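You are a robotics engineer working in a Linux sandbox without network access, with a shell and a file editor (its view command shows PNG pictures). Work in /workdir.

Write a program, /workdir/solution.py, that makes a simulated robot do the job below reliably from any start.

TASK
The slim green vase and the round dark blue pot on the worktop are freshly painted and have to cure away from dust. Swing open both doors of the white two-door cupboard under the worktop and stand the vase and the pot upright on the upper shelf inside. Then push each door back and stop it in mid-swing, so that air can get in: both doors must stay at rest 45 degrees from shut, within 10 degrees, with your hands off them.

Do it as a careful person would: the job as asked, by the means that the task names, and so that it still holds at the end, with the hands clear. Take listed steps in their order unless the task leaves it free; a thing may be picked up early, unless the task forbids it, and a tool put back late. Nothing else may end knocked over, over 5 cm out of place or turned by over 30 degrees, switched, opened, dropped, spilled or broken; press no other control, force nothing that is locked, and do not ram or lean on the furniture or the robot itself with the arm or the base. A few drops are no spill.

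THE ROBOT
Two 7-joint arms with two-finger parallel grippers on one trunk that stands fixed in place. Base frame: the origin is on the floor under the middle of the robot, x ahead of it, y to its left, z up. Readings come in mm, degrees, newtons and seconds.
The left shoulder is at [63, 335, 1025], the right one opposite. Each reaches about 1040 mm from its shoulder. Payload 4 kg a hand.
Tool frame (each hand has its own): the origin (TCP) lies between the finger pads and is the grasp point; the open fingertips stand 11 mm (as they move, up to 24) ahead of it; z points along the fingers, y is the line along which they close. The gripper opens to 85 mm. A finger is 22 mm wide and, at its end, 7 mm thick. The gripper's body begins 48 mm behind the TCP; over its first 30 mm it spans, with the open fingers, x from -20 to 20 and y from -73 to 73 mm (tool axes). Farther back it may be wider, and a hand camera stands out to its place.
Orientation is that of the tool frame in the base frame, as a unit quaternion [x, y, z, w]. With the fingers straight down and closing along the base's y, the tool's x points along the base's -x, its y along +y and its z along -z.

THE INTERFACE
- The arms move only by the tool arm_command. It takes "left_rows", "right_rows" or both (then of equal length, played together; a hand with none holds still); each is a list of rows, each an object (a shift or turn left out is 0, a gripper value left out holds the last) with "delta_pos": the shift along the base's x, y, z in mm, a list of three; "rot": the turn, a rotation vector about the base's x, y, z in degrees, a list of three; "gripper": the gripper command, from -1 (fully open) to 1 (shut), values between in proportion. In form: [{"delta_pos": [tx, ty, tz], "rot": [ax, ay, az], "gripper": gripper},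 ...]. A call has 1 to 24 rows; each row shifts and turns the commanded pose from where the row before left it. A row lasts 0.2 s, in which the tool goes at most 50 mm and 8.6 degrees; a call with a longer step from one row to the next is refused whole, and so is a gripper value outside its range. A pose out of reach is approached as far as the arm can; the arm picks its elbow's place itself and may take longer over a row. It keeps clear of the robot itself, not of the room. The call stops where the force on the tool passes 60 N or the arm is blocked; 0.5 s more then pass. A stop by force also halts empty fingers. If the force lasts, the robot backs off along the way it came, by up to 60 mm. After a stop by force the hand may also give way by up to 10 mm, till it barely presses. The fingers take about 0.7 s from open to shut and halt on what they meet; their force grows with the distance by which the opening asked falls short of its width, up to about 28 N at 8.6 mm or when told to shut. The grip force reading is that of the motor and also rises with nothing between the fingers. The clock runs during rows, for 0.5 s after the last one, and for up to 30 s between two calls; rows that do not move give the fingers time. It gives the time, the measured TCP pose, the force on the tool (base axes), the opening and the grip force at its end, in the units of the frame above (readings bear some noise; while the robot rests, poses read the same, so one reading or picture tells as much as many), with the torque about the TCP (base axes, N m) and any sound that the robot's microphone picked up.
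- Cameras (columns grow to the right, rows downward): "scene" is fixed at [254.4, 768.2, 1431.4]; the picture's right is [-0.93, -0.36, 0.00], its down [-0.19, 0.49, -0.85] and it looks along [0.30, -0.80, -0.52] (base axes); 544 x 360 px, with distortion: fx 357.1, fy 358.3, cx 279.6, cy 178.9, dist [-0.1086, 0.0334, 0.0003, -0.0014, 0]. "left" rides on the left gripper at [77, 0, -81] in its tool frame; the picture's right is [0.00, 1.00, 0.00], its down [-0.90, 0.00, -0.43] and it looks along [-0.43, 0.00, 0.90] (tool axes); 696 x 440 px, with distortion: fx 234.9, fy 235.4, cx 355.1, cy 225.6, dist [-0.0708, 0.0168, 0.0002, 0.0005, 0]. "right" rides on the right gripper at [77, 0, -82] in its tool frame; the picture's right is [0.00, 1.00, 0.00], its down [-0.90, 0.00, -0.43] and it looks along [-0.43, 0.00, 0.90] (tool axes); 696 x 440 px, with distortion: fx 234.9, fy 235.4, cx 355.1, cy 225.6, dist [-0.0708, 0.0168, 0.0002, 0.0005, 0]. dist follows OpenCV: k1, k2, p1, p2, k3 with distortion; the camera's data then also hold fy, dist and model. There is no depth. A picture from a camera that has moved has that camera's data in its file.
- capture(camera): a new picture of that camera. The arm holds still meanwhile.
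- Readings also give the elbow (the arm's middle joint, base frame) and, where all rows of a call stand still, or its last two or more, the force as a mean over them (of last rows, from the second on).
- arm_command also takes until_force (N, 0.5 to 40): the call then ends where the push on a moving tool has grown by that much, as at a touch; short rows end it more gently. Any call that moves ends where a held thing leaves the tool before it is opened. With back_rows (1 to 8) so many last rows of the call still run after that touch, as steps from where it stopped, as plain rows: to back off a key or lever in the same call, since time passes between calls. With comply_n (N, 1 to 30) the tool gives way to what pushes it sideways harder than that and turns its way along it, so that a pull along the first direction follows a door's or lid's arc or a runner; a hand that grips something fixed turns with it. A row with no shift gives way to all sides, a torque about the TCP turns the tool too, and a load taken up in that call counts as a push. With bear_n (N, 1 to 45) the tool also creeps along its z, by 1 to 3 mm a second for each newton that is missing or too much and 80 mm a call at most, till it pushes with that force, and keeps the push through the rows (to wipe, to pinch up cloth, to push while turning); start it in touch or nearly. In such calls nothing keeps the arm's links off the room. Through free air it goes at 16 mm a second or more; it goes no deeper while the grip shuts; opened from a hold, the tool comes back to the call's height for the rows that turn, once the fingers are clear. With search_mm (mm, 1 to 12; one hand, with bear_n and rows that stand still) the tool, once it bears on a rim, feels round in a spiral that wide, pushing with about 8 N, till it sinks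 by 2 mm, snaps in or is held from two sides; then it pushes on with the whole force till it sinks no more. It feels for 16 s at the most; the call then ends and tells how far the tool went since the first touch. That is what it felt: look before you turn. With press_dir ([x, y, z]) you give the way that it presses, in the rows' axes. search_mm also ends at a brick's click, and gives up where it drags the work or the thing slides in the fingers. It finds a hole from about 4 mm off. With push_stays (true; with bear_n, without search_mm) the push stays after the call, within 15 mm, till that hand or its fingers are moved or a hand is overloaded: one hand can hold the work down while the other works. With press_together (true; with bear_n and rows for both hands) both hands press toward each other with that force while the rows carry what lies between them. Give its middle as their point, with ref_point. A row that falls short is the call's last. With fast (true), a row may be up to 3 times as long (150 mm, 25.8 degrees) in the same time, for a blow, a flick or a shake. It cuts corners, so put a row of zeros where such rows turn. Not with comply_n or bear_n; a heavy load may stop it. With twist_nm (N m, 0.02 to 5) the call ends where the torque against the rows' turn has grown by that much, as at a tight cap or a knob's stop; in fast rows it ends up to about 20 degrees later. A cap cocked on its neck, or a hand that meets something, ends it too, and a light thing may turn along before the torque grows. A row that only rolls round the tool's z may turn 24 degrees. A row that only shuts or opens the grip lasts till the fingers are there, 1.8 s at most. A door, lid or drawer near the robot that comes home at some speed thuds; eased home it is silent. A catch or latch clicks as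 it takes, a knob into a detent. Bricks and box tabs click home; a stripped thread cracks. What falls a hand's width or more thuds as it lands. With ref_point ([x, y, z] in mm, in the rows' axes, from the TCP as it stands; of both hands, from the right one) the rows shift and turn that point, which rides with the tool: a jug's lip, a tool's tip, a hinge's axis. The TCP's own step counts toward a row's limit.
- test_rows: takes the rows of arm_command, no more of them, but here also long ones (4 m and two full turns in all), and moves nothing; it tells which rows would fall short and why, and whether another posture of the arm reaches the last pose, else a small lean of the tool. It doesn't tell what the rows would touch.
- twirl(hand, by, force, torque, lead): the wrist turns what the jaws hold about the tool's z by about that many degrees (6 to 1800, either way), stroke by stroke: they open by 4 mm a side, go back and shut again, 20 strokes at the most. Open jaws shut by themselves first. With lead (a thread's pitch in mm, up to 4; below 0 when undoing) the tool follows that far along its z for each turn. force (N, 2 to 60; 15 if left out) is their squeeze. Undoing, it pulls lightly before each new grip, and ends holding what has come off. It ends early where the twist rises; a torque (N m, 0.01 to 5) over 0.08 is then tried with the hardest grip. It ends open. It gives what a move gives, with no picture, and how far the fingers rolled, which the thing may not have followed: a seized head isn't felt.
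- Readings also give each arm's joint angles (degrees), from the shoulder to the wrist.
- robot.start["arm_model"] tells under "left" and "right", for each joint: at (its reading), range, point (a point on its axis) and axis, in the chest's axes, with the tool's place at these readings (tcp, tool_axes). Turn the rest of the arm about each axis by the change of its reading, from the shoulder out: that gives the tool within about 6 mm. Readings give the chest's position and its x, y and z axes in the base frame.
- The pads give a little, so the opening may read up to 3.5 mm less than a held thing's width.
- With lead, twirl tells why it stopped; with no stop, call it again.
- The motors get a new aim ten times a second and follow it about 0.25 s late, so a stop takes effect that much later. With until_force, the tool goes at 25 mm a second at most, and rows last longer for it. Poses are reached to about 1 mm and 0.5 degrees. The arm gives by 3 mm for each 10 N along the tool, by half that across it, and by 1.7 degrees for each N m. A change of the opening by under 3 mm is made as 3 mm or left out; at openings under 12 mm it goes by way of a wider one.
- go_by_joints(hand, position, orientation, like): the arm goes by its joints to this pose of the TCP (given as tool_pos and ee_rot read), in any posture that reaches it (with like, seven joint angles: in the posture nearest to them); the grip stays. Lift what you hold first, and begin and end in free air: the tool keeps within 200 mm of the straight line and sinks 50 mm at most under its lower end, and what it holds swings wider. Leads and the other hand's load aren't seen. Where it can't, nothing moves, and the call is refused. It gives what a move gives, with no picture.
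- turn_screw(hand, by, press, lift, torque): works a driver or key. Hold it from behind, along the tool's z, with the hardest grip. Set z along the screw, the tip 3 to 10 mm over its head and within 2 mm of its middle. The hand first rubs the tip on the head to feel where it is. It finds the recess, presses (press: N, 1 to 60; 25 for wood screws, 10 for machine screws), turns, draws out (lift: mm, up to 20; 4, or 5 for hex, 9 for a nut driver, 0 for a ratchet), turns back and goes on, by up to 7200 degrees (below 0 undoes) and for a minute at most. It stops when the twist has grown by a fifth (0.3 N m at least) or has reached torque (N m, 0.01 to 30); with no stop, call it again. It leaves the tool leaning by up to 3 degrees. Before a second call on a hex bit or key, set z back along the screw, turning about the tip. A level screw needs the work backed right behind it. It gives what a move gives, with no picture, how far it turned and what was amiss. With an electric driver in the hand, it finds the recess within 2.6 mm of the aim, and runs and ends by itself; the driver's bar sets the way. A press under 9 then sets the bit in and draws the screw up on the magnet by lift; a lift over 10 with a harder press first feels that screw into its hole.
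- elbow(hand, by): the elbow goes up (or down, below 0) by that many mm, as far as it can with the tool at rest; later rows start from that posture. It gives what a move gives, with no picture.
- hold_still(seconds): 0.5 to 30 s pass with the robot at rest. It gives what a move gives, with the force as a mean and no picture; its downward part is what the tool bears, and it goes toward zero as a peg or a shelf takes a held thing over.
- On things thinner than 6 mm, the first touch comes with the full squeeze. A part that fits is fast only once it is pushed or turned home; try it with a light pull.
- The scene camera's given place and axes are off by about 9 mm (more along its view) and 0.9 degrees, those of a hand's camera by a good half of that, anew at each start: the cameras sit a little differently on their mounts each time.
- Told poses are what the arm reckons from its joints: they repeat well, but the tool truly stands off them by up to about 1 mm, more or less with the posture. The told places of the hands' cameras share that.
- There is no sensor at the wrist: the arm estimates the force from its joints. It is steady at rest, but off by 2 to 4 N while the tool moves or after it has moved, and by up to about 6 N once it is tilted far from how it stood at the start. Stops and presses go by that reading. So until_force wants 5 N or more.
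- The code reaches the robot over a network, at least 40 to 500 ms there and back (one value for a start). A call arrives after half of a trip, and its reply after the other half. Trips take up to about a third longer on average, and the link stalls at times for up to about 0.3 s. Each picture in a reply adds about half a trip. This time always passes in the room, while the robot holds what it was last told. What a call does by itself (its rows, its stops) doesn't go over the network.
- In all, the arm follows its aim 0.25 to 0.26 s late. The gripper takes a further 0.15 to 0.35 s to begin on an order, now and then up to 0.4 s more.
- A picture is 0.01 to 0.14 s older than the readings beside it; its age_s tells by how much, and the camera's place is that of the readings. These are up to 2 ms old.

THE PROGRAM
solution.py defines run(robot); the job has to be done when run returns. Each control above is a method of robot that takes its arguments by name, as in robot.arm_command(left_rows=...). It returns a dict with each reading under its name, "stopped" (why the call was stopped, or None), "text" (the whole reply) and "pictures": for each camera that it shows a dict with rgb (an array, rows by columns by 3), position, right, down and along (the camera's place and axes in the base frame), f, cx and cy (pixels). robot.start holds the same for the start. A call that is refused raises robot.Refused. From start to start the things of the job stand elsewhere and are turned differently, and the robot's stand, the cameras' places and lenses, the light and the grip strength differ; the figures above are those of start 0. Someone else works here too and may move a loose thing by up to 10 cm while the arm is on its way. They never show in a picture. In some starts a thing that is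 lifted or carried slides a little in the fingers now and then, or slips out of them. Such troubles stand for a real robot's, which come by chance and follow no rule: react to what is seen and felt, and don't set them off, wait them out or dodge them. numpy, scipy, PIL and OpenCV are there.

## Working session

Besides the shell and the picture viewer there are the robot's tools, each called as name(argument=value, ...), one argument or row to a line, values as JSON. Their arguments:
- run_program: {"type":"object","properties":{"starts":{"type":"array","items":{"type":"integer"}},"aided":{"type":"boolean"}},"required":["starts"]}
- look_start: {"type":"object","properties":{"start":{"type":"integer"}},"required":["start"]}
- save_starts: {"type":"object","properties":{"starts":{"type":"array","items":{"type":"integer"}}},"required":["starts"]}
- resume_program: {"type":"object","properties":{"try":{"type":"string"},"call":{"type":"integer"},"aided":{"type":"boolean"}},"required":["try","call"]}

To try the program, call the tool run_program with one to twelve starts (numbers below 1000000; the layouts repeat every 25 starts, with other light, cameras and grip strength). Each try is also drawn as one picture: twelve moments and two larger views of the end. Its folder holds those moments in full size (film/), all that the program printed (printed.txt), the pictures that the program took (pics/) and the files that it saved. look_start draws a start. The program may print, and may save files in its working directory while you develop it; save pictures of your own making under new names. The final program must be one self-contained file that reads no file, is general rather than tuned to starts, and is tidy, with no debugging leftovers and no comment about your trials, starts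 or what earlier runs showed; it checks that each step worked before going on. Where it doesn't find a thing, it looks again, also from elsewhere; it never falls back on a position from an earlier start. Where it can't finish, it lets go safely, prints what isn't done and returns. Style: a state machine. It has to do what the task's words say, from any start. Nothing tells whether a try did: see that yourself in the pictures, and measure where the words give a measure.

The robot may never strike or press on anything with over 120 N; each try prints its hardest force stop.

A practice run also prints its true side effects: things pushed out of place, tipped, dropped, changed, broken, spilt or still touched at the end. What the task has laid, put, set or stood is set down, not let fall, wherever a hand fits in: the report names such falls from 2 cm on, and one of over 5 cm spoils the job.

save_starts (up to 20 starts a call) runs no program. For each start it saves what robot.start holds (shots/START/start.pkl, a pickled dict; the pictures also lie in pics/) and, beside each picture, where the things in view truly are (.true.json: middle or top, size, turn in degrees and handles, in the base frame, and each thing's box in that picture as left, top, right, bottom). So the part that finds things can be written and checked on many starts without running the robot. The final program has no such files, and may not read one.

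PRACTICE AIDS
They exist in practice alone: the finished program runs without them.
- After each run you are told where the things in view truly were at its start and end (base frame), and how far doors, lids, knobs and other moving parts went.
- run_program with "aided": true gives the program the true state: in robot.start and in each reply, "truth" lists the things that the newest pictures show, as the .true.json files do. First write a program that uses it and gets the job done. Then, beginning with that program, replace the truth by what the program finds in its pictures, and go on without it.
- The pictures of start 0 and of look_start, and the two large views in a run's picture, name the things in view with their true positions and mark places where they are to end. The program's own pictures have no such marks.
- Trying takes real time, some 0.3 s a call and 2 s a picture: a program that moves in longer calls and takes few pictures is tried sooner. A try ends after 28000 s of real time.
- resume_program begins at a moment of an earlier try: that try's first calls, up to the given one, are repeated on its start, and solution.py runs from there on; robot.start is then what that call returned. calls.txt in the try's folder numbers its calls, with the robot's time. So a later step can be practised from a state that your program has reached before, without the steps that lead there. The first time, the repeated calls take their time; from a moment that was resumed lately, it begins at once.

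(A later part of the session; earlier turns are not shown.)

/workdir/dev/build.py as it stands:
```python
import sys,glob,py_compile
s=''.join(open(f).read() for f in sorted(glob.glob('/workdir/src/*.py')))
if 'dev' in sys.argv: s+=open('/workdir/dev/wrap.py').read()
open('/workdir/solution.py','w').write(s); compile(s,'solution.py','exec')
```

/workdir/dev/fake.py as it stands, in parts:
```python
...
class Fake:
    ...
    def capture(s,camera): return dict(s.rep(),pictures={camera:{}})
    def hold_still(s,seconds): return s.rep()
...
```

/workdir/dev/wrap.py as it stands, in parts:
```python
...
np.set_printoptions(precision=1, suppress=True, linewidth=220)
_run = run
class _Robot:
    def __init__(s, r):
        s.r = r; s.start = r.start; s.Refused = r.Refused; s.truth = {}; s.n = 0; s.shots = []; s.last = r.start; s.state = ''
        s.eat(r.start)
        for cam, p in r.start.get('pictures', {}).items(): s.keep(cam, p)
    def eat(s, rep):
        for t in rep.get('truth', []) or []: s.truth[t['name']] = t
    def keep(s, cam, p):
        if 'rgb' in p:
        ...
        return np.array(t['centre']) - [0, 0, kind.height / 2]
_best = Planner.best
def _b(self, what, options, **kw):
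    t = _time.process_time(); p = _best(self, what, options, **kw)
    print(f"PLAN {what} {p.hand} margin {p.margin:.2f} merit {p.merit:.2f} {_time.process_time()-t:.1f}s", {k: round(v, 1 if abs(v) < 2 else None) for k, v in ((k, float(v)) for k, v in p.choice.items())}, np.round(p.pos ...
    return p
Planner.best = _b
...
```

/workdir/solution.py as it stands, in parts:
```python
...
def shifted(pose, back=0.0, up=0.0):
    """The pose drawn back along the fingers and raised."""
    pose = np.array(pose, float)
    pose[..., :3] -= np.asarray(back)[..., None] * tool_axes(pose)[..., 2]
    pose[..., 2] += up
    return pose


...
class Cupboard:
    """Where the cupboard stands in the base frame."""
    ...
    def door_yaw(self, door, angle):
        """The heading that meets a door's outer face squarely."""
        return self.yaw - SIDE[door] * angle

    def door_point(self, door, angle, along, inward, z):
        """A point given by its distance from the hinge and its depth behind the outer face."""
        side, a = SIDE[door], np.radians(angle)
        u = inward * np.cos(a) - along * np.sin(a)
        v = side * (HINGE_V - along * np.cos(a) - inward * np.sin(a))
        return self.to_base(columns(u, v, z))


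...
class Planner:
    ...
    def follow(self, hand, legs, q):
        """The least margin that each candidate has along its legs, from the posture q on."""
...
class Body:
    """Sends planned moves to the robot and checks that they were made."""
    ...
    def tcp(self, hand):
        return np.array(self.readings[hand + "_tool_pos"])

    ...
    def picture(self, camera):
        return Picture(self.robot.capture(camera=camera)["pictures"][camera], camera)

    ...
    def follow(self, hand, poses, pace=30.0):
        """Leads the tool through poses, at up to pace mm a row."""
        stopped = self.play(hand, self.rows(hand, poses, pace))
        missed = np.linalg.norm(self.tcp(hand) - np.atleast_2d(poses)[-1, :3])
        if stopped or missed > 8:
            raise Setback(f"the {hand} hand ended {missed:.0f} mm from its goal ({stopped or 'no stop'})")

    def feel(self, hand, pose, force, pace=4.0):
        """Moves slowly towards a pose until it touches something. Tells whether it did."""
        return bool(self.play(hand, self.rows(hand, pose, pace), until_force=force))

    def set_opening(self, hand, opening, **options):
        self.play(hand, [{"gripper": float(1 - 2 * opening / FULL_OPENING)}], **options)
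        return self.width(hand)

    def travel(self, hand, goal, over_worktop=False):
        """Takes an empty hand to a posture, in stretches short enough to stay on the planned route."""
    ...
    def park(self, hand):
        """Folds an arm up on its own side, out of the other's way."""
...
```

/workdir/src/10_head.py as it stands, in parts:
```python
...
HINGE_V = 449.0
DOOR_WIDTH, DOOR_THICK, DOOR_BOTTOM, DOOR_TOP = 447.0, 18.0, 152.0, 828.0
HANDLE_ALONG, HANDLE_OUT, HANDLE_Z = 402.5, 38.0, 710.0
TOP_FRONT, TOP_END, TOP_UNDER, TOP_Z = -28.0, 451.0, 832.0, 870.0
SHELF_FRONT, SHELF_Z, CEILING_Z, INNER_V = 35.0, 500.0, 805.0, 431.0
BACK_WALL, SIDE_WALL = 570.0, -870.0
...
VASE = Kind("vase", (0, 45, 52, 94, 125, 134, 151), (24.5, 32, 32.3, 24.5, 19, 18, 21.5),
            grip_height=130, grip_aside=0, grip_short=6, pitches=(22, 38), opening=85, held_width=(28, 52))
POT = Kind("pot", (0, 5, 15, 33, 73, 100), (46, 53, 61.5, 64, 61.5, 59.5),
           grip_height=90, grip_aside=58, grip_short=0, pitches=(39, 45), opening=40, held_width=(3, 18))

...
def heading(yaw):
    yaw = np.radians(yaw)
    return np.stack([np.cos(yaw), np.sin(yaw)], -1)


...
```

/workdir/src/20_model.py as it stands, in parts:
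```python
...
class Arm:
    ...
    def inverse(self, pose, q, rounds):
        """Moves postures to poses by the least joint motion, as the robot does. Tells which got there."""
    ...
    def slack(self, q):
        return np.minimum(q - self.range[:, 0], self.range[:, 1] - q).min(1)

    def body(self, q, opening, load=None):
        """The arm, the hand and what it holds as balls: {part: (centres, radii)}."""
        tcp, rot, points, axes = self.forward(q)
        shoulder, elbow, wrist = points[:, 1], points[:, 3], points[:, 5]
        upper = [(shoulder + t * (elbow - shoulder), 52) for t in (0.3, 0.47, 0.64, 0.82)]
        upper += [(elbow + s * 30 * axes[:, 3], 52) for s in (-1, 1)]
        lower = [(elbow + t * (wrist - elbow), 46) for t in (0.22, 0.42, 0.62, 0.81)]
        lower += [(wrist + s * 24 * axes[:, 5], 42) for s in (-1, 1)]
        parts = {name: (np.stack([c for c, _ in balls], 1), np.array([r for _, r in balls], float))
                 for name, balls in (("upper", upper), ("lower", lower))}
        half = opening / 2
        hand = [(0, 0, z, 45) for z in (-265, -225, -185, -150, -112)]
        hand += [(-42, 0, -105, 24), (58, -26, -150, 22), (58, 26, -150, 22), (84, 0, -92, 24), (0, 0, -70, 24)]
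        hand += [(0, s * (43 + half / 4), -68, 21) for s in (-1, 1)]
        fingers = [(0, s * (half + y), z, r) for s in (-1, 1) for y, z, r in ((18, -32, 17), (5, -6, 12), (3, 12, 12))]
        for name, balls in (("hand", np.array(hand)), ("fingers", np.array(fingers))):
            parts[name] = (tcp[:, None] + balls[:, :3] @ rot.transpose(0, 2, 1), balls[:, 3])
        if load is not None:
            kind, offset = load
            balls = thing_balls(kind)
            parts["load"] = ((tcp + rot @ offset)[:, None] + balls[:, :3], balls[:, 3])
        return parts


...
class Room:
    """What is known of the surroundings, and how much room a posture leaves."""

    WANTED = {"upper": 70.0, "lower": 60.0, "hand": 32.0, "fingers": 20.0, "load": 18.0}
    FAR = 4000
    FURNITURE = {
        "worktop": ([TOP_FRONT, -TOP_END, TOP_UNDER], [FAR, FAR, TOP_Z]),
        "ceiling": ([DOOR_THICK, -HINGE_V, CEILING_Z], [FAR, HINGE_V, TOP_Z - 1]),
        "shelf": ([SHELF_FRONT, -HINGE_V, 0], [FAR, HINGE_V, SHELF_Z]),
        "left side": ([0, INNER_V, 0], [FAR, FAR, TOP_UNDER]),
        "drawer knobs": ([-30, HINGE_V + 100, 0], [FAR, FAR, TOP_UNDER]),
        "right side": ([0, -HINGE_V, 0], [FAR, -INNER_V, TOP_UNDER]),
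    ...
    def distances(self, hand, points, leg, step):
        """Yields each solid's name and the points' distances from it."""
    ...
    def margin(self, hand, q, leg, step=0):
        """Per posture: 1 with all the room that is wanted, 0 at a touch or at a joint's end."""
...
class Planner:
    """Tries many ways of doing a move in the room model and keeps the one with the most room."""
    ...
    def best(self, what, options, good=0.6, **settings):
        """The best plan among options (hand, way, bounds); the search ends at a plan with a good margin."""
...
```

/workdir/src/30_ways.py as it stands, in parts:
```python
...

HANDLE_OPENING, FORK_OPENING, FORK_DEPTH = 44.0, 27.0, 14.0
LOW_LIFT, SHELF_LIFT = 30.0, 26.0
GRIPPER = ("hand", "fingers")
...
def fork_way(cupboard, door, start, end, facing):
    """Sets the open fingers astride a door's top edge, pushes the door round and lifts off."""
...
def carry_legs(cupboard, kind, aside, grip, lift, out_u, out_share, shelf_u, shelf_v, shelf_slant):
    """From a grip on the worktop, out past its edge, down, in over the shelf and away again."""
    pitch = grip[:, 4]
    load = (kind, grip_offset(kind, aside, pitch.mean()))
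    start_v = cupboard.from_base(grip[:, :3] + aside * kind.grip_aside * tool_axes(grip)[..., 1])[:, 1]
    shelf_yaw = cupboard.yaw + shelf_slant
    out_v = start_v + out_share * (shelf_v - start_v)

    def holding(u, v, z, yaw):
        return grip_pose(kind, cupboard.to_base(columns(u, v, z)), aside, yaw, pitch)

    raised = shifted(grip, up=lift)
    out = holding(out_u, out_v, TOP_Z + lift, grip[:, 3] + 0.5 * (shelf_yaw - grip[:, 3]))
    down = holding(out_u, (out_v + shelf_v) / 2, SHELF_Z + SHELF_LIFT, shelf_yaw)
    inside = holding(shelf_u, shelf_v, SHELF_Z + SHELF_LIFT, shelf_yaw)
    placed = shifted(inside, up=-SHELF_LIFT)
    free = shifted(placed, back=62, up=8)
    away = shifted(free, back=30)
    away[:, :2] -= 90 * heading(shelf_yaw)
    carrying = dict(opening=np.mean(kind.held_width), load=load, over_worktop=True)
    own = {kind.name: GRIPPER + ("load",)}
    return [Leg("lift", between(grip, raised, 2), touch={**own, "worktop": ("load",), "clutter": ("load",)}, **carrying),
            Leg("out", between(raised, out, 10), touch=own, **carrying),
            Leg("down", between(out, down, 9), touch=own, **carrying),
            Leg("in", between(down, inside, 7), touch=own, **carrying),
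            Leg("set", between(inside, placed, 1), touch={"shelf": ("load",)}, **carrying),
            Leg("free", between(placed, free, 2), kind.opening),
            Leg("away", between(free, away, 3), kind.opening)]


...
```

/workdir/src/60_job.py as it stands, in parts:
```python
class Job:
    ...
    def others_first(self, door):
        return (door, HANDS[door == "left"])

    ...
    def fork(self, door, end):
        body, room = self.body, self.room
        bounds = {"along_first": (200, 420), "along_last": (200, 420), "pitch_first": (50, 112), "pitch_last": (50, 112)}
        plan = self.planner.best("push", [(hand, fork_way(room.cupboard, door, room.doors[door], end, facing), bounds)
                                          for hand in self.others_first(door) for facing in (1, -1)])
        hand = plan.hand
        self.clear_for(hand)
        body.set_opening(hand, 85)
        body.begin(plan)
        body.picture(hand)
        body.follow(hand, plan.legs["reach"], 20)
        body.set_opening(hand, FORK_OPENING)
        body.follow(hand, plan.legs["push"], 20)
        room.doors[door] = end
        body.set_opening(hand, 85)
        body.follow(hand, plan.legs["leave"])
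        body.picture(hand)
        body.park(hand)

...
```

```bash
cd /workdir; python3 - <<'E'
s=open('dev/wrap.py').read()
s=s.replace("_best = Planner.best\n","""def _explain(self, p, options):
    room = self.room; arm = room.arms[p.hand]
    for hand, way, bounds in options:
        if hand != p.hand or list(bounds) != list(p.choice): continue
        legs, _ = way(**{k: np.array([v]) for k, v in p.choice.items()})
        if all(np.allclose(l.poses[0], p.legs[l.name]) for l in legs): break
    q = p.posture[None]; worst = []
    for leg in legs:
        for k in range(leg.poses.shape[1]):
            q1, ok = arm.inverse(leg.poses[:, k], q, 3); dq = np.abs(q1 - q).max(); q = q1
            c = [((30 - dq) / 14, 'jump'), (arm.slack(q)[0] / 16, 'limit'), (room.margin(p.hand, q, leg, k)[0] + .011, 'self')]
            for part, (cs, rs) in arm.body(q, leg.opening, leg.load).items():
                for solid, d in room.distances(p.hand, cs, leg, k):
                    if part not in (("upper",) if solid == "own base" else leg.touch.get(solid, ())):
                        c.append(((d - rs).min() / room.WANTED[part], f'{part}{(d-rs).argmin()}/{solid}'))
            m = min(c); worst.append((round(float(m[0]), 2), f'{leg.name}{k}:{m[1]}'))
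    return ' '.join(f'{b}={a}' for a, b in sorted(worst)[:3] if a < .9)
_best = Planner.best
""").replace("np.round(p.posture).astype(int))\n    return p","np.round(p.posture).astype(int), _explain(self, p, options))\n    return p")
open('dev/wrap.py','w').write(s)
E
python3 dev/build.py dev; python3 dev/fake.py 4 & python3 dev/fake.py 8; wait; grep -v '^  [0-9]' /tmp/fake_4.txt | grep fetch;  grep -v '^  [0-9]' /tmp/fake_8.txt
```

```text
PLAN fetch right margin 0.33 merit 0.12 29.5s {'slant': 8, 'pitch': 22, 'lift': 30, 'out_u': -153, 'out_share': 0.6, 'shelf_u': 114, 'shelf_v': 87, 'shelf_slant': 0.7} [ -6  22 -47 120 -54 -44  50] in5:hand8/ceiling=0.33 in6:hand8/ceiling=0.33 free1:hand8/ceiling=0.38
PLAN fetch right margin 0.47 merit 0.23 11.6s {'slant': -18, 'pitch': 39, 'lift': 30, 'out_u': -171, 'out_share': 0.5, 'shelf_u': 124, 'shelf_v': -205, 'shelf_slant': 13} [ 45  64 -53  24 -82 -91 103] away0:hand8/ceiling=0.47 free1:hand7/ceiling=0.5 in6:lower5/worktop=0.79
PLAN a view left margin 1.00 merit 0.95 0.4s {'yaw': 4, 'dip': 63, 'reach': 559} [-24  17 -92  86  57  81 -73] 
PLAN a view right margin 1.00 merit 0.97 0.4s {'yaw': 47, 'dip': 62, 'reach': 560} [ -8  16 -24  71 -19  59  39] 
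PLAN handle left margin 1.00 merit 0.89 2.0s {'slant': -0.7, 'pitch': 24, 'twist': 0.3} [  55   77   -1   61 -113  -79   42] 
ROUTE left 2 0.3s
PLAN push left margin 0.97 merit 0.84 1.8s {'along_first': 342, 'along_last': 342, 'pitch_first': 83, 'pitch_last': 81} [  12   45  -39   72 -149  -79   25] 
ROUTE left 2 0.3s
ROUTE left 2 0.3s
PLAN handle right margin 1.00 merit 0.94 2.0s {'slant': 0.1, 'pitch': 22, 'twist': -0.3} [ -2  70 -17 106  37 -55  10] 
PLAN push right margin 0.30 merit 0.14 14.8s {'along_first': 420, 'along_last': 420, 'pitch_first': 77, 'pitch_last': 50} [  0  53 -52  66  52  72 -63] push12:jump=0.3 leave2:limit=0.32 push1:fingers5/right handle=0.36
ROUTE right 2 0.3s
PLAN fetch right margin 0.33 merit 0.15 30.3s {'slant': -7, 'pitch': 22, 'lift': 30, 'out_u': -167, 'out_share': 0.3, 'shelf_u': 116, 'shelf_v': 123, 'shelf_slant': 3} [ 12  36 -24  89   3 -10  12] free1:hand8/ceiling=0.33 in5:hand8/ceiling=0.33 in6:hand8/ceiling=0.33
PLAN fetch left margin 0.49 merit 0.31 29.5s {'slant': -16, 'pitch': 39, 'lift': 30, 'out_u': -176, 'out_share': 0.4, 'shelf_u': 124, 'shelf_v': 11, 'shelf_slant': -15} [ 48  60  73  45 -27  58 -40] away0:hand8/ceiling=0.49 free1:hand6/ceiling=0.52 in2:upper4/left door=0.62
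ROUTE left 2 0.2s
PLAN push left margin 0.98 merit 0.84 1.1s {'along_first': 368, 'along_last': 368, 'pitch_first': 82, 'pitch_last': 81} [  11   22  -61  119 -150  -60   34] 
ROUTE left 2 0.3s
ROUTE left 2 0.2s
PLAN push right margin 0.31 merit 0.27 4.8s {'along_first': 420, 'along_last': 420, 'pitch_first': 50, 'pitch_last': 50} [-33  77 -31   7  -9  89  78] push0:jump=0.31 ready0:limit=0.32 push10:fingers5/right handle=0.41
cpu 91
```

```bash
cd /workdir; cat src/10* src/20* src/30* src/40* src/50* > solution.py; cat >> solution.py <<'E'
def run(robot):
    b=Body(robot);room=b.room;room.cupboard=cup=Cupboard(698,29,0);room.doors={'left':95.6,'right':99.6}
    h='left';arm=b.arms[h]
    def to(pose,seed):
        q,ok=arm.inverse(np.array([pose],float),np.array([seed],float),40);assert ok[0];b.travel(h,q[0])
    b.park('right');b.set_opening(h,0)
    p=cup.door_point('left',95.6,330,9,880);pose=np.array([*p,cup.door_yaw('left',95.6)+90,90]);to(pose,[-60,20,-40,110,18,56,16])
    print('door top',b.feel(h,shifted(pose,up=-50),6),b.tcp(h));b.follow(h,pose)
    p=np.array([720,380,950,0,70.]);b.follow(h,shifted(pose,up=150));b.follow(h,p)
    print('worktop',b.feel(h,shifted(p,up=-70),6),b.tcp(h));b.follow(h,p);b.follow(h,[520,200,1000,-20,50])
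    p=np.array([600,100,680,-10,10.]);to(p,[30,80,0,120,-20,-80,0])
    p=np.array([740,100,540,-10,25.]);b.follow(h,[600,100,560,-10,25]);b.follow(h,p);p[0]=800;b.follow(h,p)
    print('shelf',b.feel(h,shifted(p,up=-35),6),b.tcp(h));b.follow(h,p)
    for x,pitch in((825,22),(825,40)):
        p=np.array([x,100,630,-10,pitch]);b.follow(h,p)
        print('ceiling',pitch,b.feel(h,shifted(p,up=80),6),b.tcp(h),b.readings['left_torque']);b.follow(h,p)
    b.follow(h,[600,100,640,-10,25]);b.park(h)
    b.set_opening(h,85)
    def pose(a,z=820): return np.array([*cup.door_point('left',a,350,9,z),cup.door_yaw('left',a)+90,90])
    to(pose(95.6,930),[-60,20,-40,110,18,56,16]);b.follow(h,pose(95.6))
    def ang():
        r=robot.capture(camera='scene');return [t['now'] for t in r['truth'] if 'door' in t['name']]
    b.follow(h,[pose(a) for a in np.linspace(95.6,65,8)],45);print(ang());robot.hold_still(seconds=3);print(ang())
    b.set_opening(h,27);b.follow(h,[pose(a) for a in np.linspace(65,45,6)],20);print(ang())
    print(b.set_opening(h,0),ang());b.set_opening(h,85);b.follow(h,pose(45,930));print(ang());b.picture(h)
    robot.hold_still(seconds=30);print(ang())
E
```

```text
(no output)
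```

resume_program(
  try="runs/006_start4",
  call=52,
  aided=true,
)

```text
start 4: the program ran to its end; ended at 251 s after 53 calls; force stops 0; side effects: none; picture: runs/009_start4/film.png
truly, at the start (base frame, mm): left paint cupboard door middle [707.0, 253.0, 490.0], turned to 0.0 degrees (shut 0.0, open 108.0); right paint cupboard door middle [707.0, -195.0, 490.0], turned to 0.0 degrees (shut 0.0, open 108.0); poured vase middle [733.0, -105.0, 945.0], turned -30.0 degrees; marbled pot middle [755.0, 52.0, 920.0], turned -104.0 degrees
truly, at the end (base frame, mm): left paint cupboard door middle [546.0, 313.0, 490.0], turned to 45.1 degrees (shut 0.0, open 108.0); right paint cupboard door middle [475.0, -448.0, 490.0], turned to 99.6 degrees (shut 0.0, open 108.0); poured vase middle [733.0, -105.0, 945.0], turned -30.0 degrees; marbled pot middle [755.0, 52.0, 920.0], turned -104.0 degrees; kitchen scale tare button middle [834.0, 236.0, 889.0], slid to -0.0 (shut 0.0, open 2.0)
truly, parts that move: left paint cupboard door turns from 0 (shut) to 108 (open) degrees: 0 at the start, 0 to 95.6 on the way, 45.1 at the end; right paint cupboard door turns from 0 (shut) to 108 (open) degrees: 0 at the start, 0 to 99.6 on the way, 99.6 at the end; kitchen scale tare button slides from 0 (shut) to 2 (open) mm: -0 at the start, -0 to -0 on the way, -0 at the end
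door top True [369.  501.4 850.6]
worktop True [720.  381.2 895.6]
shelf True [800.4  99.4 519.2]
ceiling 22 True [825.2 100.3 682.6] [0.43, -0.33, -0.06]
ceiling 40 True [804.7 106.6 650.8] [0.36, -0.06, 0.11]
[62.7, 99.6]
[61.1, 99.6]
[44.4, 99.6]
18.0 [45.0, 99.6]
[45.1, 99.6]
[45.1, 99.6]
```

```bash
cd /workdir; python3 - <<'E'
def sub(f,a,b):
    s=open(f).read();assert a in s,a;open(f,'w').write(s.replace(a,b))
sub('src/10_head.py','152.0, 828.0','152.0, 827.0');sub('src/10_head.py','500.0, 805.0','500.0, 812.0');sub('src/10_head.py','451.0, 832.0','451.0, 830.0')
sub('src/10_head.py','pitches=(22, 38)','pitches=(18, 34)');sub('src/10_head.py','pitches=(39, 45)','pitches=(38, 43)')
sub('src/20_model.py','(84, 0, -92, 24)','(83, 0, -91, 21)');sub('src/20_model.py','"hand": 32.0, "fingers": 20.0','"hand": 28.0, "fingers": 16.0')
sub('src/30_ways.py','44.0, 27.0, 14.0','44.0, 27.0, 9.0');sub('src/30_ways.py','30.0, 26.0','30.0, 22.0')
sub('src/30_ways.py','free = shifted(placed, back=62, up=8)','free = shifted(placed, back=60 if kind.grip_aside else 50)')
sub('src/30_ways.py','    away = shifted(free, back=30)\n    away[:, :2] -= 90 * heading(shelf_yaw)','    away = shifted(free, up=10)\n    away[:, :2] -= 120 * heading(shelf_yaw)')
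sub('src/60_job.py','''        plan = self.planner.best("push", [(hand, fork_way(room.cupboard, door, room.doors[door], end, facing), bounds)
                                          for hand in self.others_first(door) for facing in (1, -1)])
''','''        for end in ((end, end - 6, end - 12) if end > 90 else (end,)):
            try:
                plan = self.planner.best("push", [(hand, fork_way(room.cupboard, door, room.doors[door], end, facing), bounds)
                                                  for hand in self.others_first(door) for facing in (1, -1)])
            except Setback:
                continue
            if plan.margin > 0.6:
                break
''')
sub('src/60_job.py','(50, 112), "pitch_last": (50, 112)','(40, 112), "pitch_last": (40, 112)')
E
python3 dev/build.py dev; cat > dev/fakeall.sh <<'E'
echo "$@" | tr ' ' '\n' | xargs -P2 -n1 python3 /workdir/dev/fake.py
for n in "$@"; do echo "== $n $(grep '^cpu' /tmp/fake_$n.txt)"; grep -E 'margin 0\.[0-7]|Error|Setback|FELL|REFUSED' /tmp/fake_$n.txt | sed -E "s/\{.*\} //"; done
E
time bash dev/fakeall.sh 0 1 2 3 4 5 7 8 10 13 21 23
```

```text
== 0 cpu 24
PLAN fetch right margin 0.69 merit 0.52 9.3s [-13  51 -71  74  86  47 -52] down3:limit=0.69 down2:limit=0.7 in6:lower4/worktop=0.72
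== 1 cpu 22
PLAN fetch right margin 0.68 merit 0.51 6.5s [ -3  31  -8  79 -35  28  51] in6:lower5/worktop=0.68 down2:limit=0.7 down3:limit=0.72
== 2 cpu 70
PLAN fetch right margin 0.64 merit 0.50 53.5s [-72  37 -84 108  43  20  -4] in6:lower5/worktop=0.64 down1:jump=0.68 down4:limit=0.7
== 3 cpu 26
PLAN fetch left margin 0.53 merit 0.41 11.0s [  2   7   5 114 -33  12  37] down2:limit=0.53 down1:limit=0.56 down3:limit=0.57
== 4 cpu 30
== 5 cpu 24
== 7 cpu 30
PLAN fetch left margin 0.64 merit 0.54 13.6s [ 63  57  68  49 -36  49 -20] in6:lower5/worktop=0.64 free1:hand6/ceiling=0.77 set0:lower5/worktop=0.77
== 8 cpu 33
PLAN push right margin 0.30 merit 0.16 12.9s [  6  44 -37  77  50  57 -69] push12:jump=0.3 push0:fingers5/right handle=0.69 push1:fingers5/right handle=0.69
PLAN fetch left margin 0.56 merit 0.36 6.0s [-17  34 -35  81  55  28 -46] in6:lower5/worktop=0.56 in3:limit=0.62 in4:limit=0.62
== 10 cpu 23
== 13 cpu 27
PLAN push right margin 0.79 merit 0.73 2.2s [  30   41  -17   90 -105  -47   73] push0:hand9/right door=0.79 push10:hand9/right door=0.79 push11:hand9/right door=0.79
PLAN fetch left margin 0.57 merit 0.32 10.9s [ 39  17  13 101  56  49 -95] in6:lower5/worktop=0.57 out9:upper4/mast head=0.59 down0:upper4/mast head=0.66
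== 21 cpu 22
PLAN fetch left margin 0.78 merit 0.65 7.8s [ 51  20  48 103 -35  16  23] down2:limit=0.78 down3:limit=0.79 in6:lower4/worktop=0.81
== 23 cpu 24
real	3m11.796s
user	5m46.507s
sys	0m12.288s
```

run_program(
  starts=[0,8,23],
  aided=true,
)

```text
start 0: the program ran to its end; ended at 376 s after 172 calls; force stops 0; side effects: none; picture: runs/010_start0/film.png
truly, at the start (base frame, mm): left paint cupboard door middle [657.0, 3.0, 490.0], turned to 0.0 degrees (shut 0.0, open 108.0); right paint cupboard door middle [657.0, -445.0, 490.0], turned to 0.0 degrees (shut 0.0, open 108.0); poured vase middle [773.0, -236.0, 945.0], turned -84.0 degrees; marbled pot middle [888.0, -110.0, 920.0], turned 8.0 degrees; kitchen scale tare button middle [784.0, 30.0, 889.0], slid to -0.0 (shut 0.0, open 2.0); kitchen scale middle [870.0, 85.0, 879.0], turned -90.0 degrees; mixing cup middle [770.0, 330.0, 917.0], turned 0.0 degrees
truly, at the end (base frame, mm): left paint cupboard door middle [497.0, 62.0, 490.0], turned to 44.6 degrees (shut 0.0, open 108.0); right paint cupboard door middle [495.0, -505.0, 490.0], turned to 45.2 degrees (shut 0.0, open 108.0); marbled pot middle [792.0, -192.0, 550.0], turned 28.0 degrees
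truly, parts that move: left paint cupboard door turns from 0 (shut) to 108 (open) degrees: 0 at the start, 0 to 96.8 on the way, 44.6 at the end; right paint cupboard door turns from 0 (shut) to 108 (open) degrees: 0 at the start, 0 to 96.6 on the way, 45.2 at the end; kitchen scale tare button slides from 0 (shut) to 2 (open) mm: -0 at the start, -0 to -0 on the way, -0 at the end; top supply chest drawer slides from 0 (shut) to 445 (open) mm: 0 at the start, 0 to 0 on the way, 0 at the end
.8] w85.1 q[  3  21   5  96 -11  64 -46] dq 1 
  150 t323 go_by l [355.5 537.3 992.3] F[-0.2 -0.9 -0.7] w85.1 q[-28   9   9 107  -2  62 -24] dq 2 
  151 t325 go_by l [ 126.8  619.5 1007.4] F[ 1.3 -1.1  0.8] w85.1 q[-58  -3  13 118   7  60  -3] dq 3 
PLAN push right margin 1.00 merit 0.84 1.5s {'along_first': 366, 'along_last': 367, 'pitch_first': 93, 'pitch_last': 86} [-33  26  39 102 158 -59  87] 
  152 t328 arm_c r [ 109.4 -760.3 1122.9] F[-2.2  1.7 -0.6] w85.1 q[-69   5  10  90   7  70   4]  
  153 t331 go_by r [  70.3 -932.2 1192. ] F[-0.1  1.1 -0.4] w85.1 q[-61  10  17  93  45  38  24] dq 1 
  154 t334 go_by r [ 232.5 -997.5 1217.2] F[-0.5  0.4 -0.7] w85.1 q[-50  15  26  96  81   5  47] dq 2 
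  155 t337 go_by r [ 378.  -890.8 1071.9] F[-0.8 -0.1  0.4] w85.1 q[-43  20  30  99 121 -26  66] dq 1 
  156 t340 go_by r [ 282.8 -699.3  928.2] F[-1.6  2.7 -0.4] w85.1 q[-34  26  38 102 158 -59  87] dq 1 
  157 pic#38 right left:44.6 right:96.6 vase:([768.0, -2.0, 575.0], 0) pot:([792.0, -192.0, 550.0], 0)
  158 t342 arm_c r [ 282.5 -699.2  817.4] F[-1.3  2.3 -1.2] w85.1 q[-39  36  31 110 149 -42  96]  
  159 t344 arm_c r [ 282.3 -698.9  817.9] F[-1.9  1.8 -1.5] w27.4 q[-39  36  31 110 149 -42  96]  
  160 t348 arm_c r [ 395.  -404.7  818. ] F[-1.6  2.3 -0.6] w27.4 q[ 20  36  49 122 140 -46  11]  
  161 t350 arm_c r [ 394.8 -404.5  817.9] F[-1.6  2.6 -0.4] w85.1 q[ 20  35  49 122 140 -46  11]  
  162 t352 arm_c r [ 395.2 -404.6  928.3] F[-2.9  1.2 -2.7] w85.1 q[ 32  24  62 114 155 -62  -2]  
  163 pic#39 right left:44.6 right:45.2 vase:([768.0, -2.0, 575.0], 0) pot:([792.0, -192.0, 550.0], 0)
ROUTE right 2 0.3s
  164 t354 go_by r [ 493.5 -564.9  955. ] F[-0.1  1.7 -0.7] w85.1 q[ 12  23  56 112 139 -39   4] dq 0 
  165 t356 go_by r [ 460.6 -777.1 1028.2] F[ 0.  -0.4  1.2] w85.1 q[ -8  22  50 110 123 -16  11] dq 1 
  166 t359 go_by r [ 301.5 -938.4 1212.8] F[-0.6 -1.5  0.5] w85.1 q[-28  13  37 101  85  13  12] dq 1 
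  167 t362 go_by r [  82.1 -906.2 1249.2] F[-0.8 -0.2  1.4] w85.1 q[-44   4  29  94  49  41  10] dq 4 
  168 t364 go_by r [  65.2 -763.3 1230.6] F[-3.   0.  -0.6] w85.1 q[-67  -5  13  85  13  70   8] dq 1 
  169 t375 hold_ r [  64.9 -763.4 1230.3] F[-3.   0.  -0.4] w85.1 q[-67  -5  13  85  13  70   9]  
  170 pic#40 left left:44.6 right:45.2 vase:([768.0, -2.0, 575.0], 0) pot:([792.0, -192.0, 550.0], 0)
  171 pic#41 right left:44.6 right:45.2 pot:([792.0, -192.0, 550.0], 0)
  172 pic#42 scene left:44.6 right:45.2 pot:([792.0, -192.0, 550.0], 0)
cpu 29

start 8: the program ran to its end; ended at 384 s after 168 calls; force stops 0; side effects: none; picture: runs/010_start8/film.png
truly, at the start (base frame, mm): left paint cupboard door middle [604.0, 254.0, 490.0], turned to 0.0 degrees (shut 0.0, open 108.0); right paint cupboard door middle [921.0, -63.0, 490.0], turned to 0.0 degrees (shut 0.0, open 108.0); poured vase middle [810.0, 144.0, 945.0], turned -174.0 degrees; marbled pot middle [884.0, 246.0, 920.0], turned -44.0 degrees; mixing cup middle [453.0, 566.0, 917.0], turned 45.0 degrees; kitchen scale tare button middle [762.0, 276.0, 889.0], slid to -0.0 (shut 0.0, open 2.0)
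truly, at the end (base frame, mm): left paint cupboard door middle [450.0, 183.0, 490.0], turned to 44.3 degrees (shut 0.0, open 108.0); right paint cupboard door middle [849.0, -217.0, 490.0], turned to 44.6 degrees (shut 0.0, open 108.0); poured vase middle [794.0, 244.0, 575.0], turned -167.0 degrees; marbled pot middle [690.0, 332.0, 550.0], turned -33.0 degrees; sponge middle [177.0, 841.0, 886.0]; kitchen roll middle [396.0, 1061.0, 985.0], turned 45.0 degrees
truly, parts that move: left paint cupboard door turns from 0 (shut) to 108 (open) degrees: 0 at the start, 0 to 78.6 on the way, 44.3 at the end; right paint cupboard door turns from 0 (shut) to 108 (open) degrees: 0 at the start, 0 to 89.8 on the way, 44.6 at the end; kitchen scale tare button slides from 0 (shut) to 2 (open) mm: -0 at the start, -0 to -0 on the way, -0 at the end; top supply chest drawer slides from 0 (shut) to 445 (open) mm: 0 at the start, 0 to 0 on the way, 0 at the end
[ 1.9 -3.2 -2.4] w85.3 q[ -5  19 -23  65  17  46 -84] dq 2 
  147 t331 go_by l [ 707.8  383.5 1531. ] F[ 2.2 -2.  -1.2] w85.3 q[-28   9 -30  60  17  29 -53] dq 0 
  148 t333 go_by l [ 546.5  739.1 1342.5] F[ 3.  -2.9  1.5] w85.3 q[-50   7 -14  77  15  33 -28] dq 5 
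  149 t335 go_by l [ 179.7  877.2 1177.2] F[ 3.7 -1.  -0.4] w85.3 q[-70   4   4  95  11  37  -2] dq 7 
PLAN push right margin 0.91 merit 0.71 0.8s {'along_first': 386, 'along_last': 373, 'pitch_first': 112, 'pitch_last': 100} [ -11   69   60   23  -76   93 -106] 
  150 t337 arm_c r [  44.5 -710.5 1158. ] F[-1.8 -0.8 -1.9] w85.3 q[-67  -7  15  96  13  70  18]  
  151 t340 go_by r [ 278.3 -805.1 1135.5] F[-0.6 -1.6 -1.2] w85.3 q[-50  18  28  72 -16  78 -24] dq 2 
  152 t343 go_by r [ 572.4 -767.1 1075.6] F[-1.  -2.4 -1.6] w85.3 q[-30  43  44  48 -46  85 -64] dq 1 
  153 t346 go_by r [ 794.2 -494.4  927.8] F[-0.7 -0.2 -0.4] w85.3 q[ -12   68   54   23  -71   92 -106] dq 5 
  154 pic#38 right left:44.3 right:89.8 vase:([794.0, 244.0, 575.0], 0) pot:([690.0, 332.0, 550.0], 0)
  155 t349 arm_c r [ 793.7 -493.5  817.8] F[ 1.1 -0.6  1.4] w85.3 q[ -8  73  54  37 -74  81 -95]  
  156 t350 arm_c r [ 793.7 -493.8  818. ] F[ 1.2 -0.8  1.5] w26.6 q[ -8  73  54  37 -74  81 -95]  
  157 t354 arm_c r [ 699.8 -219.2  818.2] F[-0.2 -0.9 -0.9] w26.6 q[  39   67   69   72  -66   71 -153]  
  158 t356 arm_c r [ 699.9 -219.5  818.1] F[-0.3 -1.  -0.8] w85.3 q[  39   67   69   72  -66   71 -153]  
  159 t359 arm_c r [ 699.8 -217.7  927.1] F[-1.  -1.7 -1.8] w85.3 q[  39   59   74   64  -59   81 -159]  
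  160 pic#39 right left:44.3 right:44.6 vase:([794.0, 244.0, 575.0], 0) pot:([690.0, 332.0, 550.0], 0)
  161 t363 go_by r [ 628.1 -449.7  986.5] F[ 0.9 -0.3 -0.8] w85.3 q[  15   42   58   73  -41   77 -118] dq 0 
  162 t366 go_by r [ 488.5 -602.6 1045.3] F[-0.6 -1.4 -0.2] w85.3 q[ -9  24  40  82 -22  73 -78] dq 0 
  163 t369 go_by r [ 323.1 -683.1 1108.3] F[-1.7 -2.  -2. ] w85.3 q[-29   7  28  90  -5  69 -36] dq 5 
  164 t372 go_by r [ 159.1 -698.2 1179.6] F[-2.  -2.4 -2.6] w85.3 q[-56 -11   8  99  14  65   4] dq 1 
  165 t383 hold_ r [ 159.3 -698.3 1179.2] F[-1.9 -2.5 -2.7] w85.3 q[-56 -11   8  99  14  65   4]  
  166 pic#40 left left:44.3 right:44.6 vase:([794.0, 244.0, 575.0], 0) pot:([690.0, 332.0, 550.0], 0)
  167 pic#41 right left:44.3 right:44.6 vase:([794.0, 244.0, 575.0], 0) pot:([690.0, 332.0, 550.0], 0)
  168 pic#42 scene left:44.3 right:44.6 vase:([794.0, 244.0, 575.0], 0) pot:([690.0, 332.0, 550.0], 0)
cpu 35

start 23: the program ran to its end; ended at 331 s after 158 calls; force stops 0; side effects: none; picture: runs/010_start23/film.png
truly, at the start (base frame, mm): left paint cupboard door middle [657.0, 503.0, 490.0], turned to 0.0 degrees (shut 0.0, open 108.0); right paint cupboard door middle [657.0, 55.0, 490.0], turned to 0.0 degrees (shut 0.0, open 108.0); poured vase middle [727.0, 263.0, 945.0], turned -142.0 degrees; marbled pot middle [889.0, 146.0, 920.0], turned 66.0 degrees; kitchen scale tare button middle [784.0, 376.0, 889.0], slid to -0.0 (shut 0.0, open 2.0)
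truly, at the end (base frame, mm): left paint cupboard door middle [498.0, 561.0, 490.0], turned to 44.4 degrees (shut 0.0, open 108.0); right paint cupboard door middle [495.0, -5.0, 490.0], turned to 45.1 degrees (shut 0.0, open 108.0); poured vase middle [775.0, 138.0, 575.0], turned -144.0 degrees; marbled pot middle [774.0, -15.0, 550.0], turned 90.0 degrees
truly, parts that move: left paint cupboard door turns from 0 (shut) to 108 (open) degrees: 0 at the start, 0 to 96.6 on the way, 44.4 at the end; right paint cupboard door turns from 0 (shut) to 108 (open) degrees: 0 at the start, 0 to 96.3 on the way, 45.1 at the end; kitchen scale tare button slides from 0 (shut) to 2 (open) mm: -0 at the start, -0 to -0 on the way, -0 at the end
 q[-75  39 -15  98  11  43  61]  
  136 t283 arm_c l [390.9 458.5 817.7] F[-1.3  1.2  1.7] w27.6 q[-17  27   5 123  -3  28 -21]  
  137 t284 arm_c l [390.4 458.4 817.5] F[-1.6  1.4  1.3] w85.2 q[-17  27   5 123  -3  28 -21]  
  138 t286 arm_c l [391.1 458.9 928.7] F[0.3 0.8 1.7] w85.2 q[-15  14   7 115  -1  50 -22]  
  139 pic#37 left left:44.4 right:96.3 vase:([775.0, 138.0, 575.0], 0) pot:([774.0, -15.0, 550.0], 0)
  140 t290 go_by l [ 120.9  627.  1060. ] F[ 0.1 -0.1  0.3] w85.2 q[-50  -3  16 108  12  74  -7] dq 10 
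PLAN push right margin 1.00 merit 0.88 1.5s {'along_first': 366, 'along_last': 367, 'pitch_first': 62, 'pitch_last': 66} [-16  34 -55 108  13  76 140] 
  141 t292 arm_c r [ 284.2 -484.8 1242. ] F[ 1.  -3.4 -2. ] w84.7 q[-14 -31   7 102  11  72   4]  
  142 t295 go_by r [ 352.5 -414.4 1151.6] F[-2.1 -3.  -0.3] w84.7 q[-14 -15  -8 104  12  73  38] dq 0 
  143 t297 go_by r [ 370.8 -339.5 1052.9] F[ 0.  -0.9 -1.2] w85.2 q[-10   2 -19 105  12  74  72] dq 5 
  144 t300 go_by r [ 342.  -265.2  972.6] F[ 1.6 -0.9 -1.5] w85.2 q[-14  17 -38 107  12  75 107] dq 2 
  145 t302 go_by r [ 283.5 -198.8  928.2] F[ 1.4 -1.3 -1.8] w84.7 q[-16  35 -56 108  13  76 140] dq 0 
  146 pic#38 right left:44.4 right:96.3 vase:([775.0, 138.0, 575.0], 0) pot:([774.0, -15.0, 550.0], 0)
  147 t305 arm_c r [ 282.8 -199.3  817.7] F[-0.9 -1.  -0.7] w84.7 q[-10  47 -48 114  22  60 135]  
  148 t306 arm_c r [ 282.9 -199.2  818.1] F[-1.2 -1.2 -0.7] w26.9 q[-10  47 -48 114  22  60 135]  
  149 t311 arm_c r [395.8  97.  817.4] F[-1.2 -0.9 -0.8] w26.9 q[ 19  53 -36  84   5  50  90]  
  150 t313 arm_c r [395.7  96.9 817.7] F[-0.9 -1.1 -0.3] w85.2 q[ 19  53 -36  84   5  50  90]  
  151 t315 arm_c r [395.   95.9 928.8] F[-0.4 -0.6 -2.2] w85.2 q[ 18  44 -38  78   2  64  86]  
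  152 pic#39 right left:44.4 right:45.1 vase:([775.0, 138.0, 575.0], 0) pot:([774.0, -15.0, 550.0], 0)
  153 t318 go_by r [ 502.8 -228.9 1142.9] F[-0.4 -0.9 -2.6] w85.2 q[  2   5 -17  87   9  68  50] dq 1 
  154 t320 go_by r [ 278.8 -502.1 1298.8] F[ 2.1 -3.8 -1.5] w85.2 q[-12 -34   8  97  15  72  15] dq 0 
  155 t331 hold_ r [ 279.3 -501.8 1298.9] F[ 2.1 -3.8 -1.4] w85.2 q[-12 -34   8  97  15  72  15]  
  156 pic#40 left left:44.4 right:45.1 vase:([775.0, 138.0, 575.0], 0) pot:([774.0, -15.0, 550.0], 0)
  157 pic#41 right left:44.4 right:45.1 vase:([775.0, 138.0, 575.0], 0) pot:([774.0, -15.0, 550.0], 0)
  158 pic#42 scene left:44.4 right:45.1 vase:([775.0, 138.0, 575.0], 0) pot:([774.0, -15.0, 550.0], 0)
cpu 28
```

```bash
cd /workdir; grep -E 'MOVED|LOST|REFUSED|STOP|sound' runs/010*/printed.txt | cut -c1-220; python3 - <<'E'
s=open('dev/wrap.py').read()
s=s.replace("_run = run\n","""_run = run
import builtins as _bi
_log = None if _os.environ.get('FAKE') else open('log.txt', 'w')
def print(*a, **k):
    if _log is None: return _bi.print(*a, **k)
    _bi.print(*a, file=_log, flush=True)
    t = ' '.join(map(str, a))
    if not t.startswith(('  ', 'PLAN', 'ROUTE', 'cpu', 'STATE', 'SEE')): _bi.print(t[:200])
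""")
open('dev/wrap.py','w').write(s)
E
python3 dev/build.py dev; du -sh runs; df -h /workdir | tail -1
```

```text
runs/010_start0/printed.txt:  97 t213 arm_c l [762.9  -3.9 632.8] F[-0.5 -1.2  3.2] w40.3 q[ 42  94  -6  50 -78 -60  41]  STOP stopped in row 10 (left hand): the force on the tool changed by as much as was asked; the com
runs/010_start0/printed.txt:  129 t281 arm_c r [ 776.1 -138.   595.7] F[-0.8 -0.4 -2.3] w8.1 q[ 16  81  -6  82 -20 -37  15]  STOP stopped in row 9 (right hand): the force on the tool changed by as much as was asked; the 
runs/010_start23/printed.txt:  92 t194 arm_c r [770.8 139.  632.1] F[-0.4 -3.7 -0.3] w40.3 q[ 42  95 -13  44 -60 -49  45]  STOP stopped in row 10 (right hand): the force on the tool changed by as much as was asked; the c
runs/010_start23/printed.txt:  120 t250 arm_c l [751.2 -64.9 594.1] F[-1.   0.3  1. ] w9.6 q[ 27  84 -12  69 -30 -27  32]  STOP stopped in row 9 (left hand): the force on the tool changed by as much as was asked; the com
runs/010_start8/printed.txt:  93 t214 arm_c l [789.3 239.9 632.7] F[ 1.3 -3.9  0.7] w40.3 q[  39   93   25   56   68   47 -141]  STOP stopped in row 9 (left hand): the force on the tool changed by as much as was asked; t
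runs/010_start8/printed.txt:  121 t273 arm_c l [727.1 290.8 589.8] F[ 1.9 -2.7 -3. ] w10.4 q[  24   81    6   78   95   38 -153]  STOP stopped in row 10 (left hand): the force on the tool changed by as much as was asked;
170M	runs
/dev/vda        252G  1.6G   80G   2% /
```

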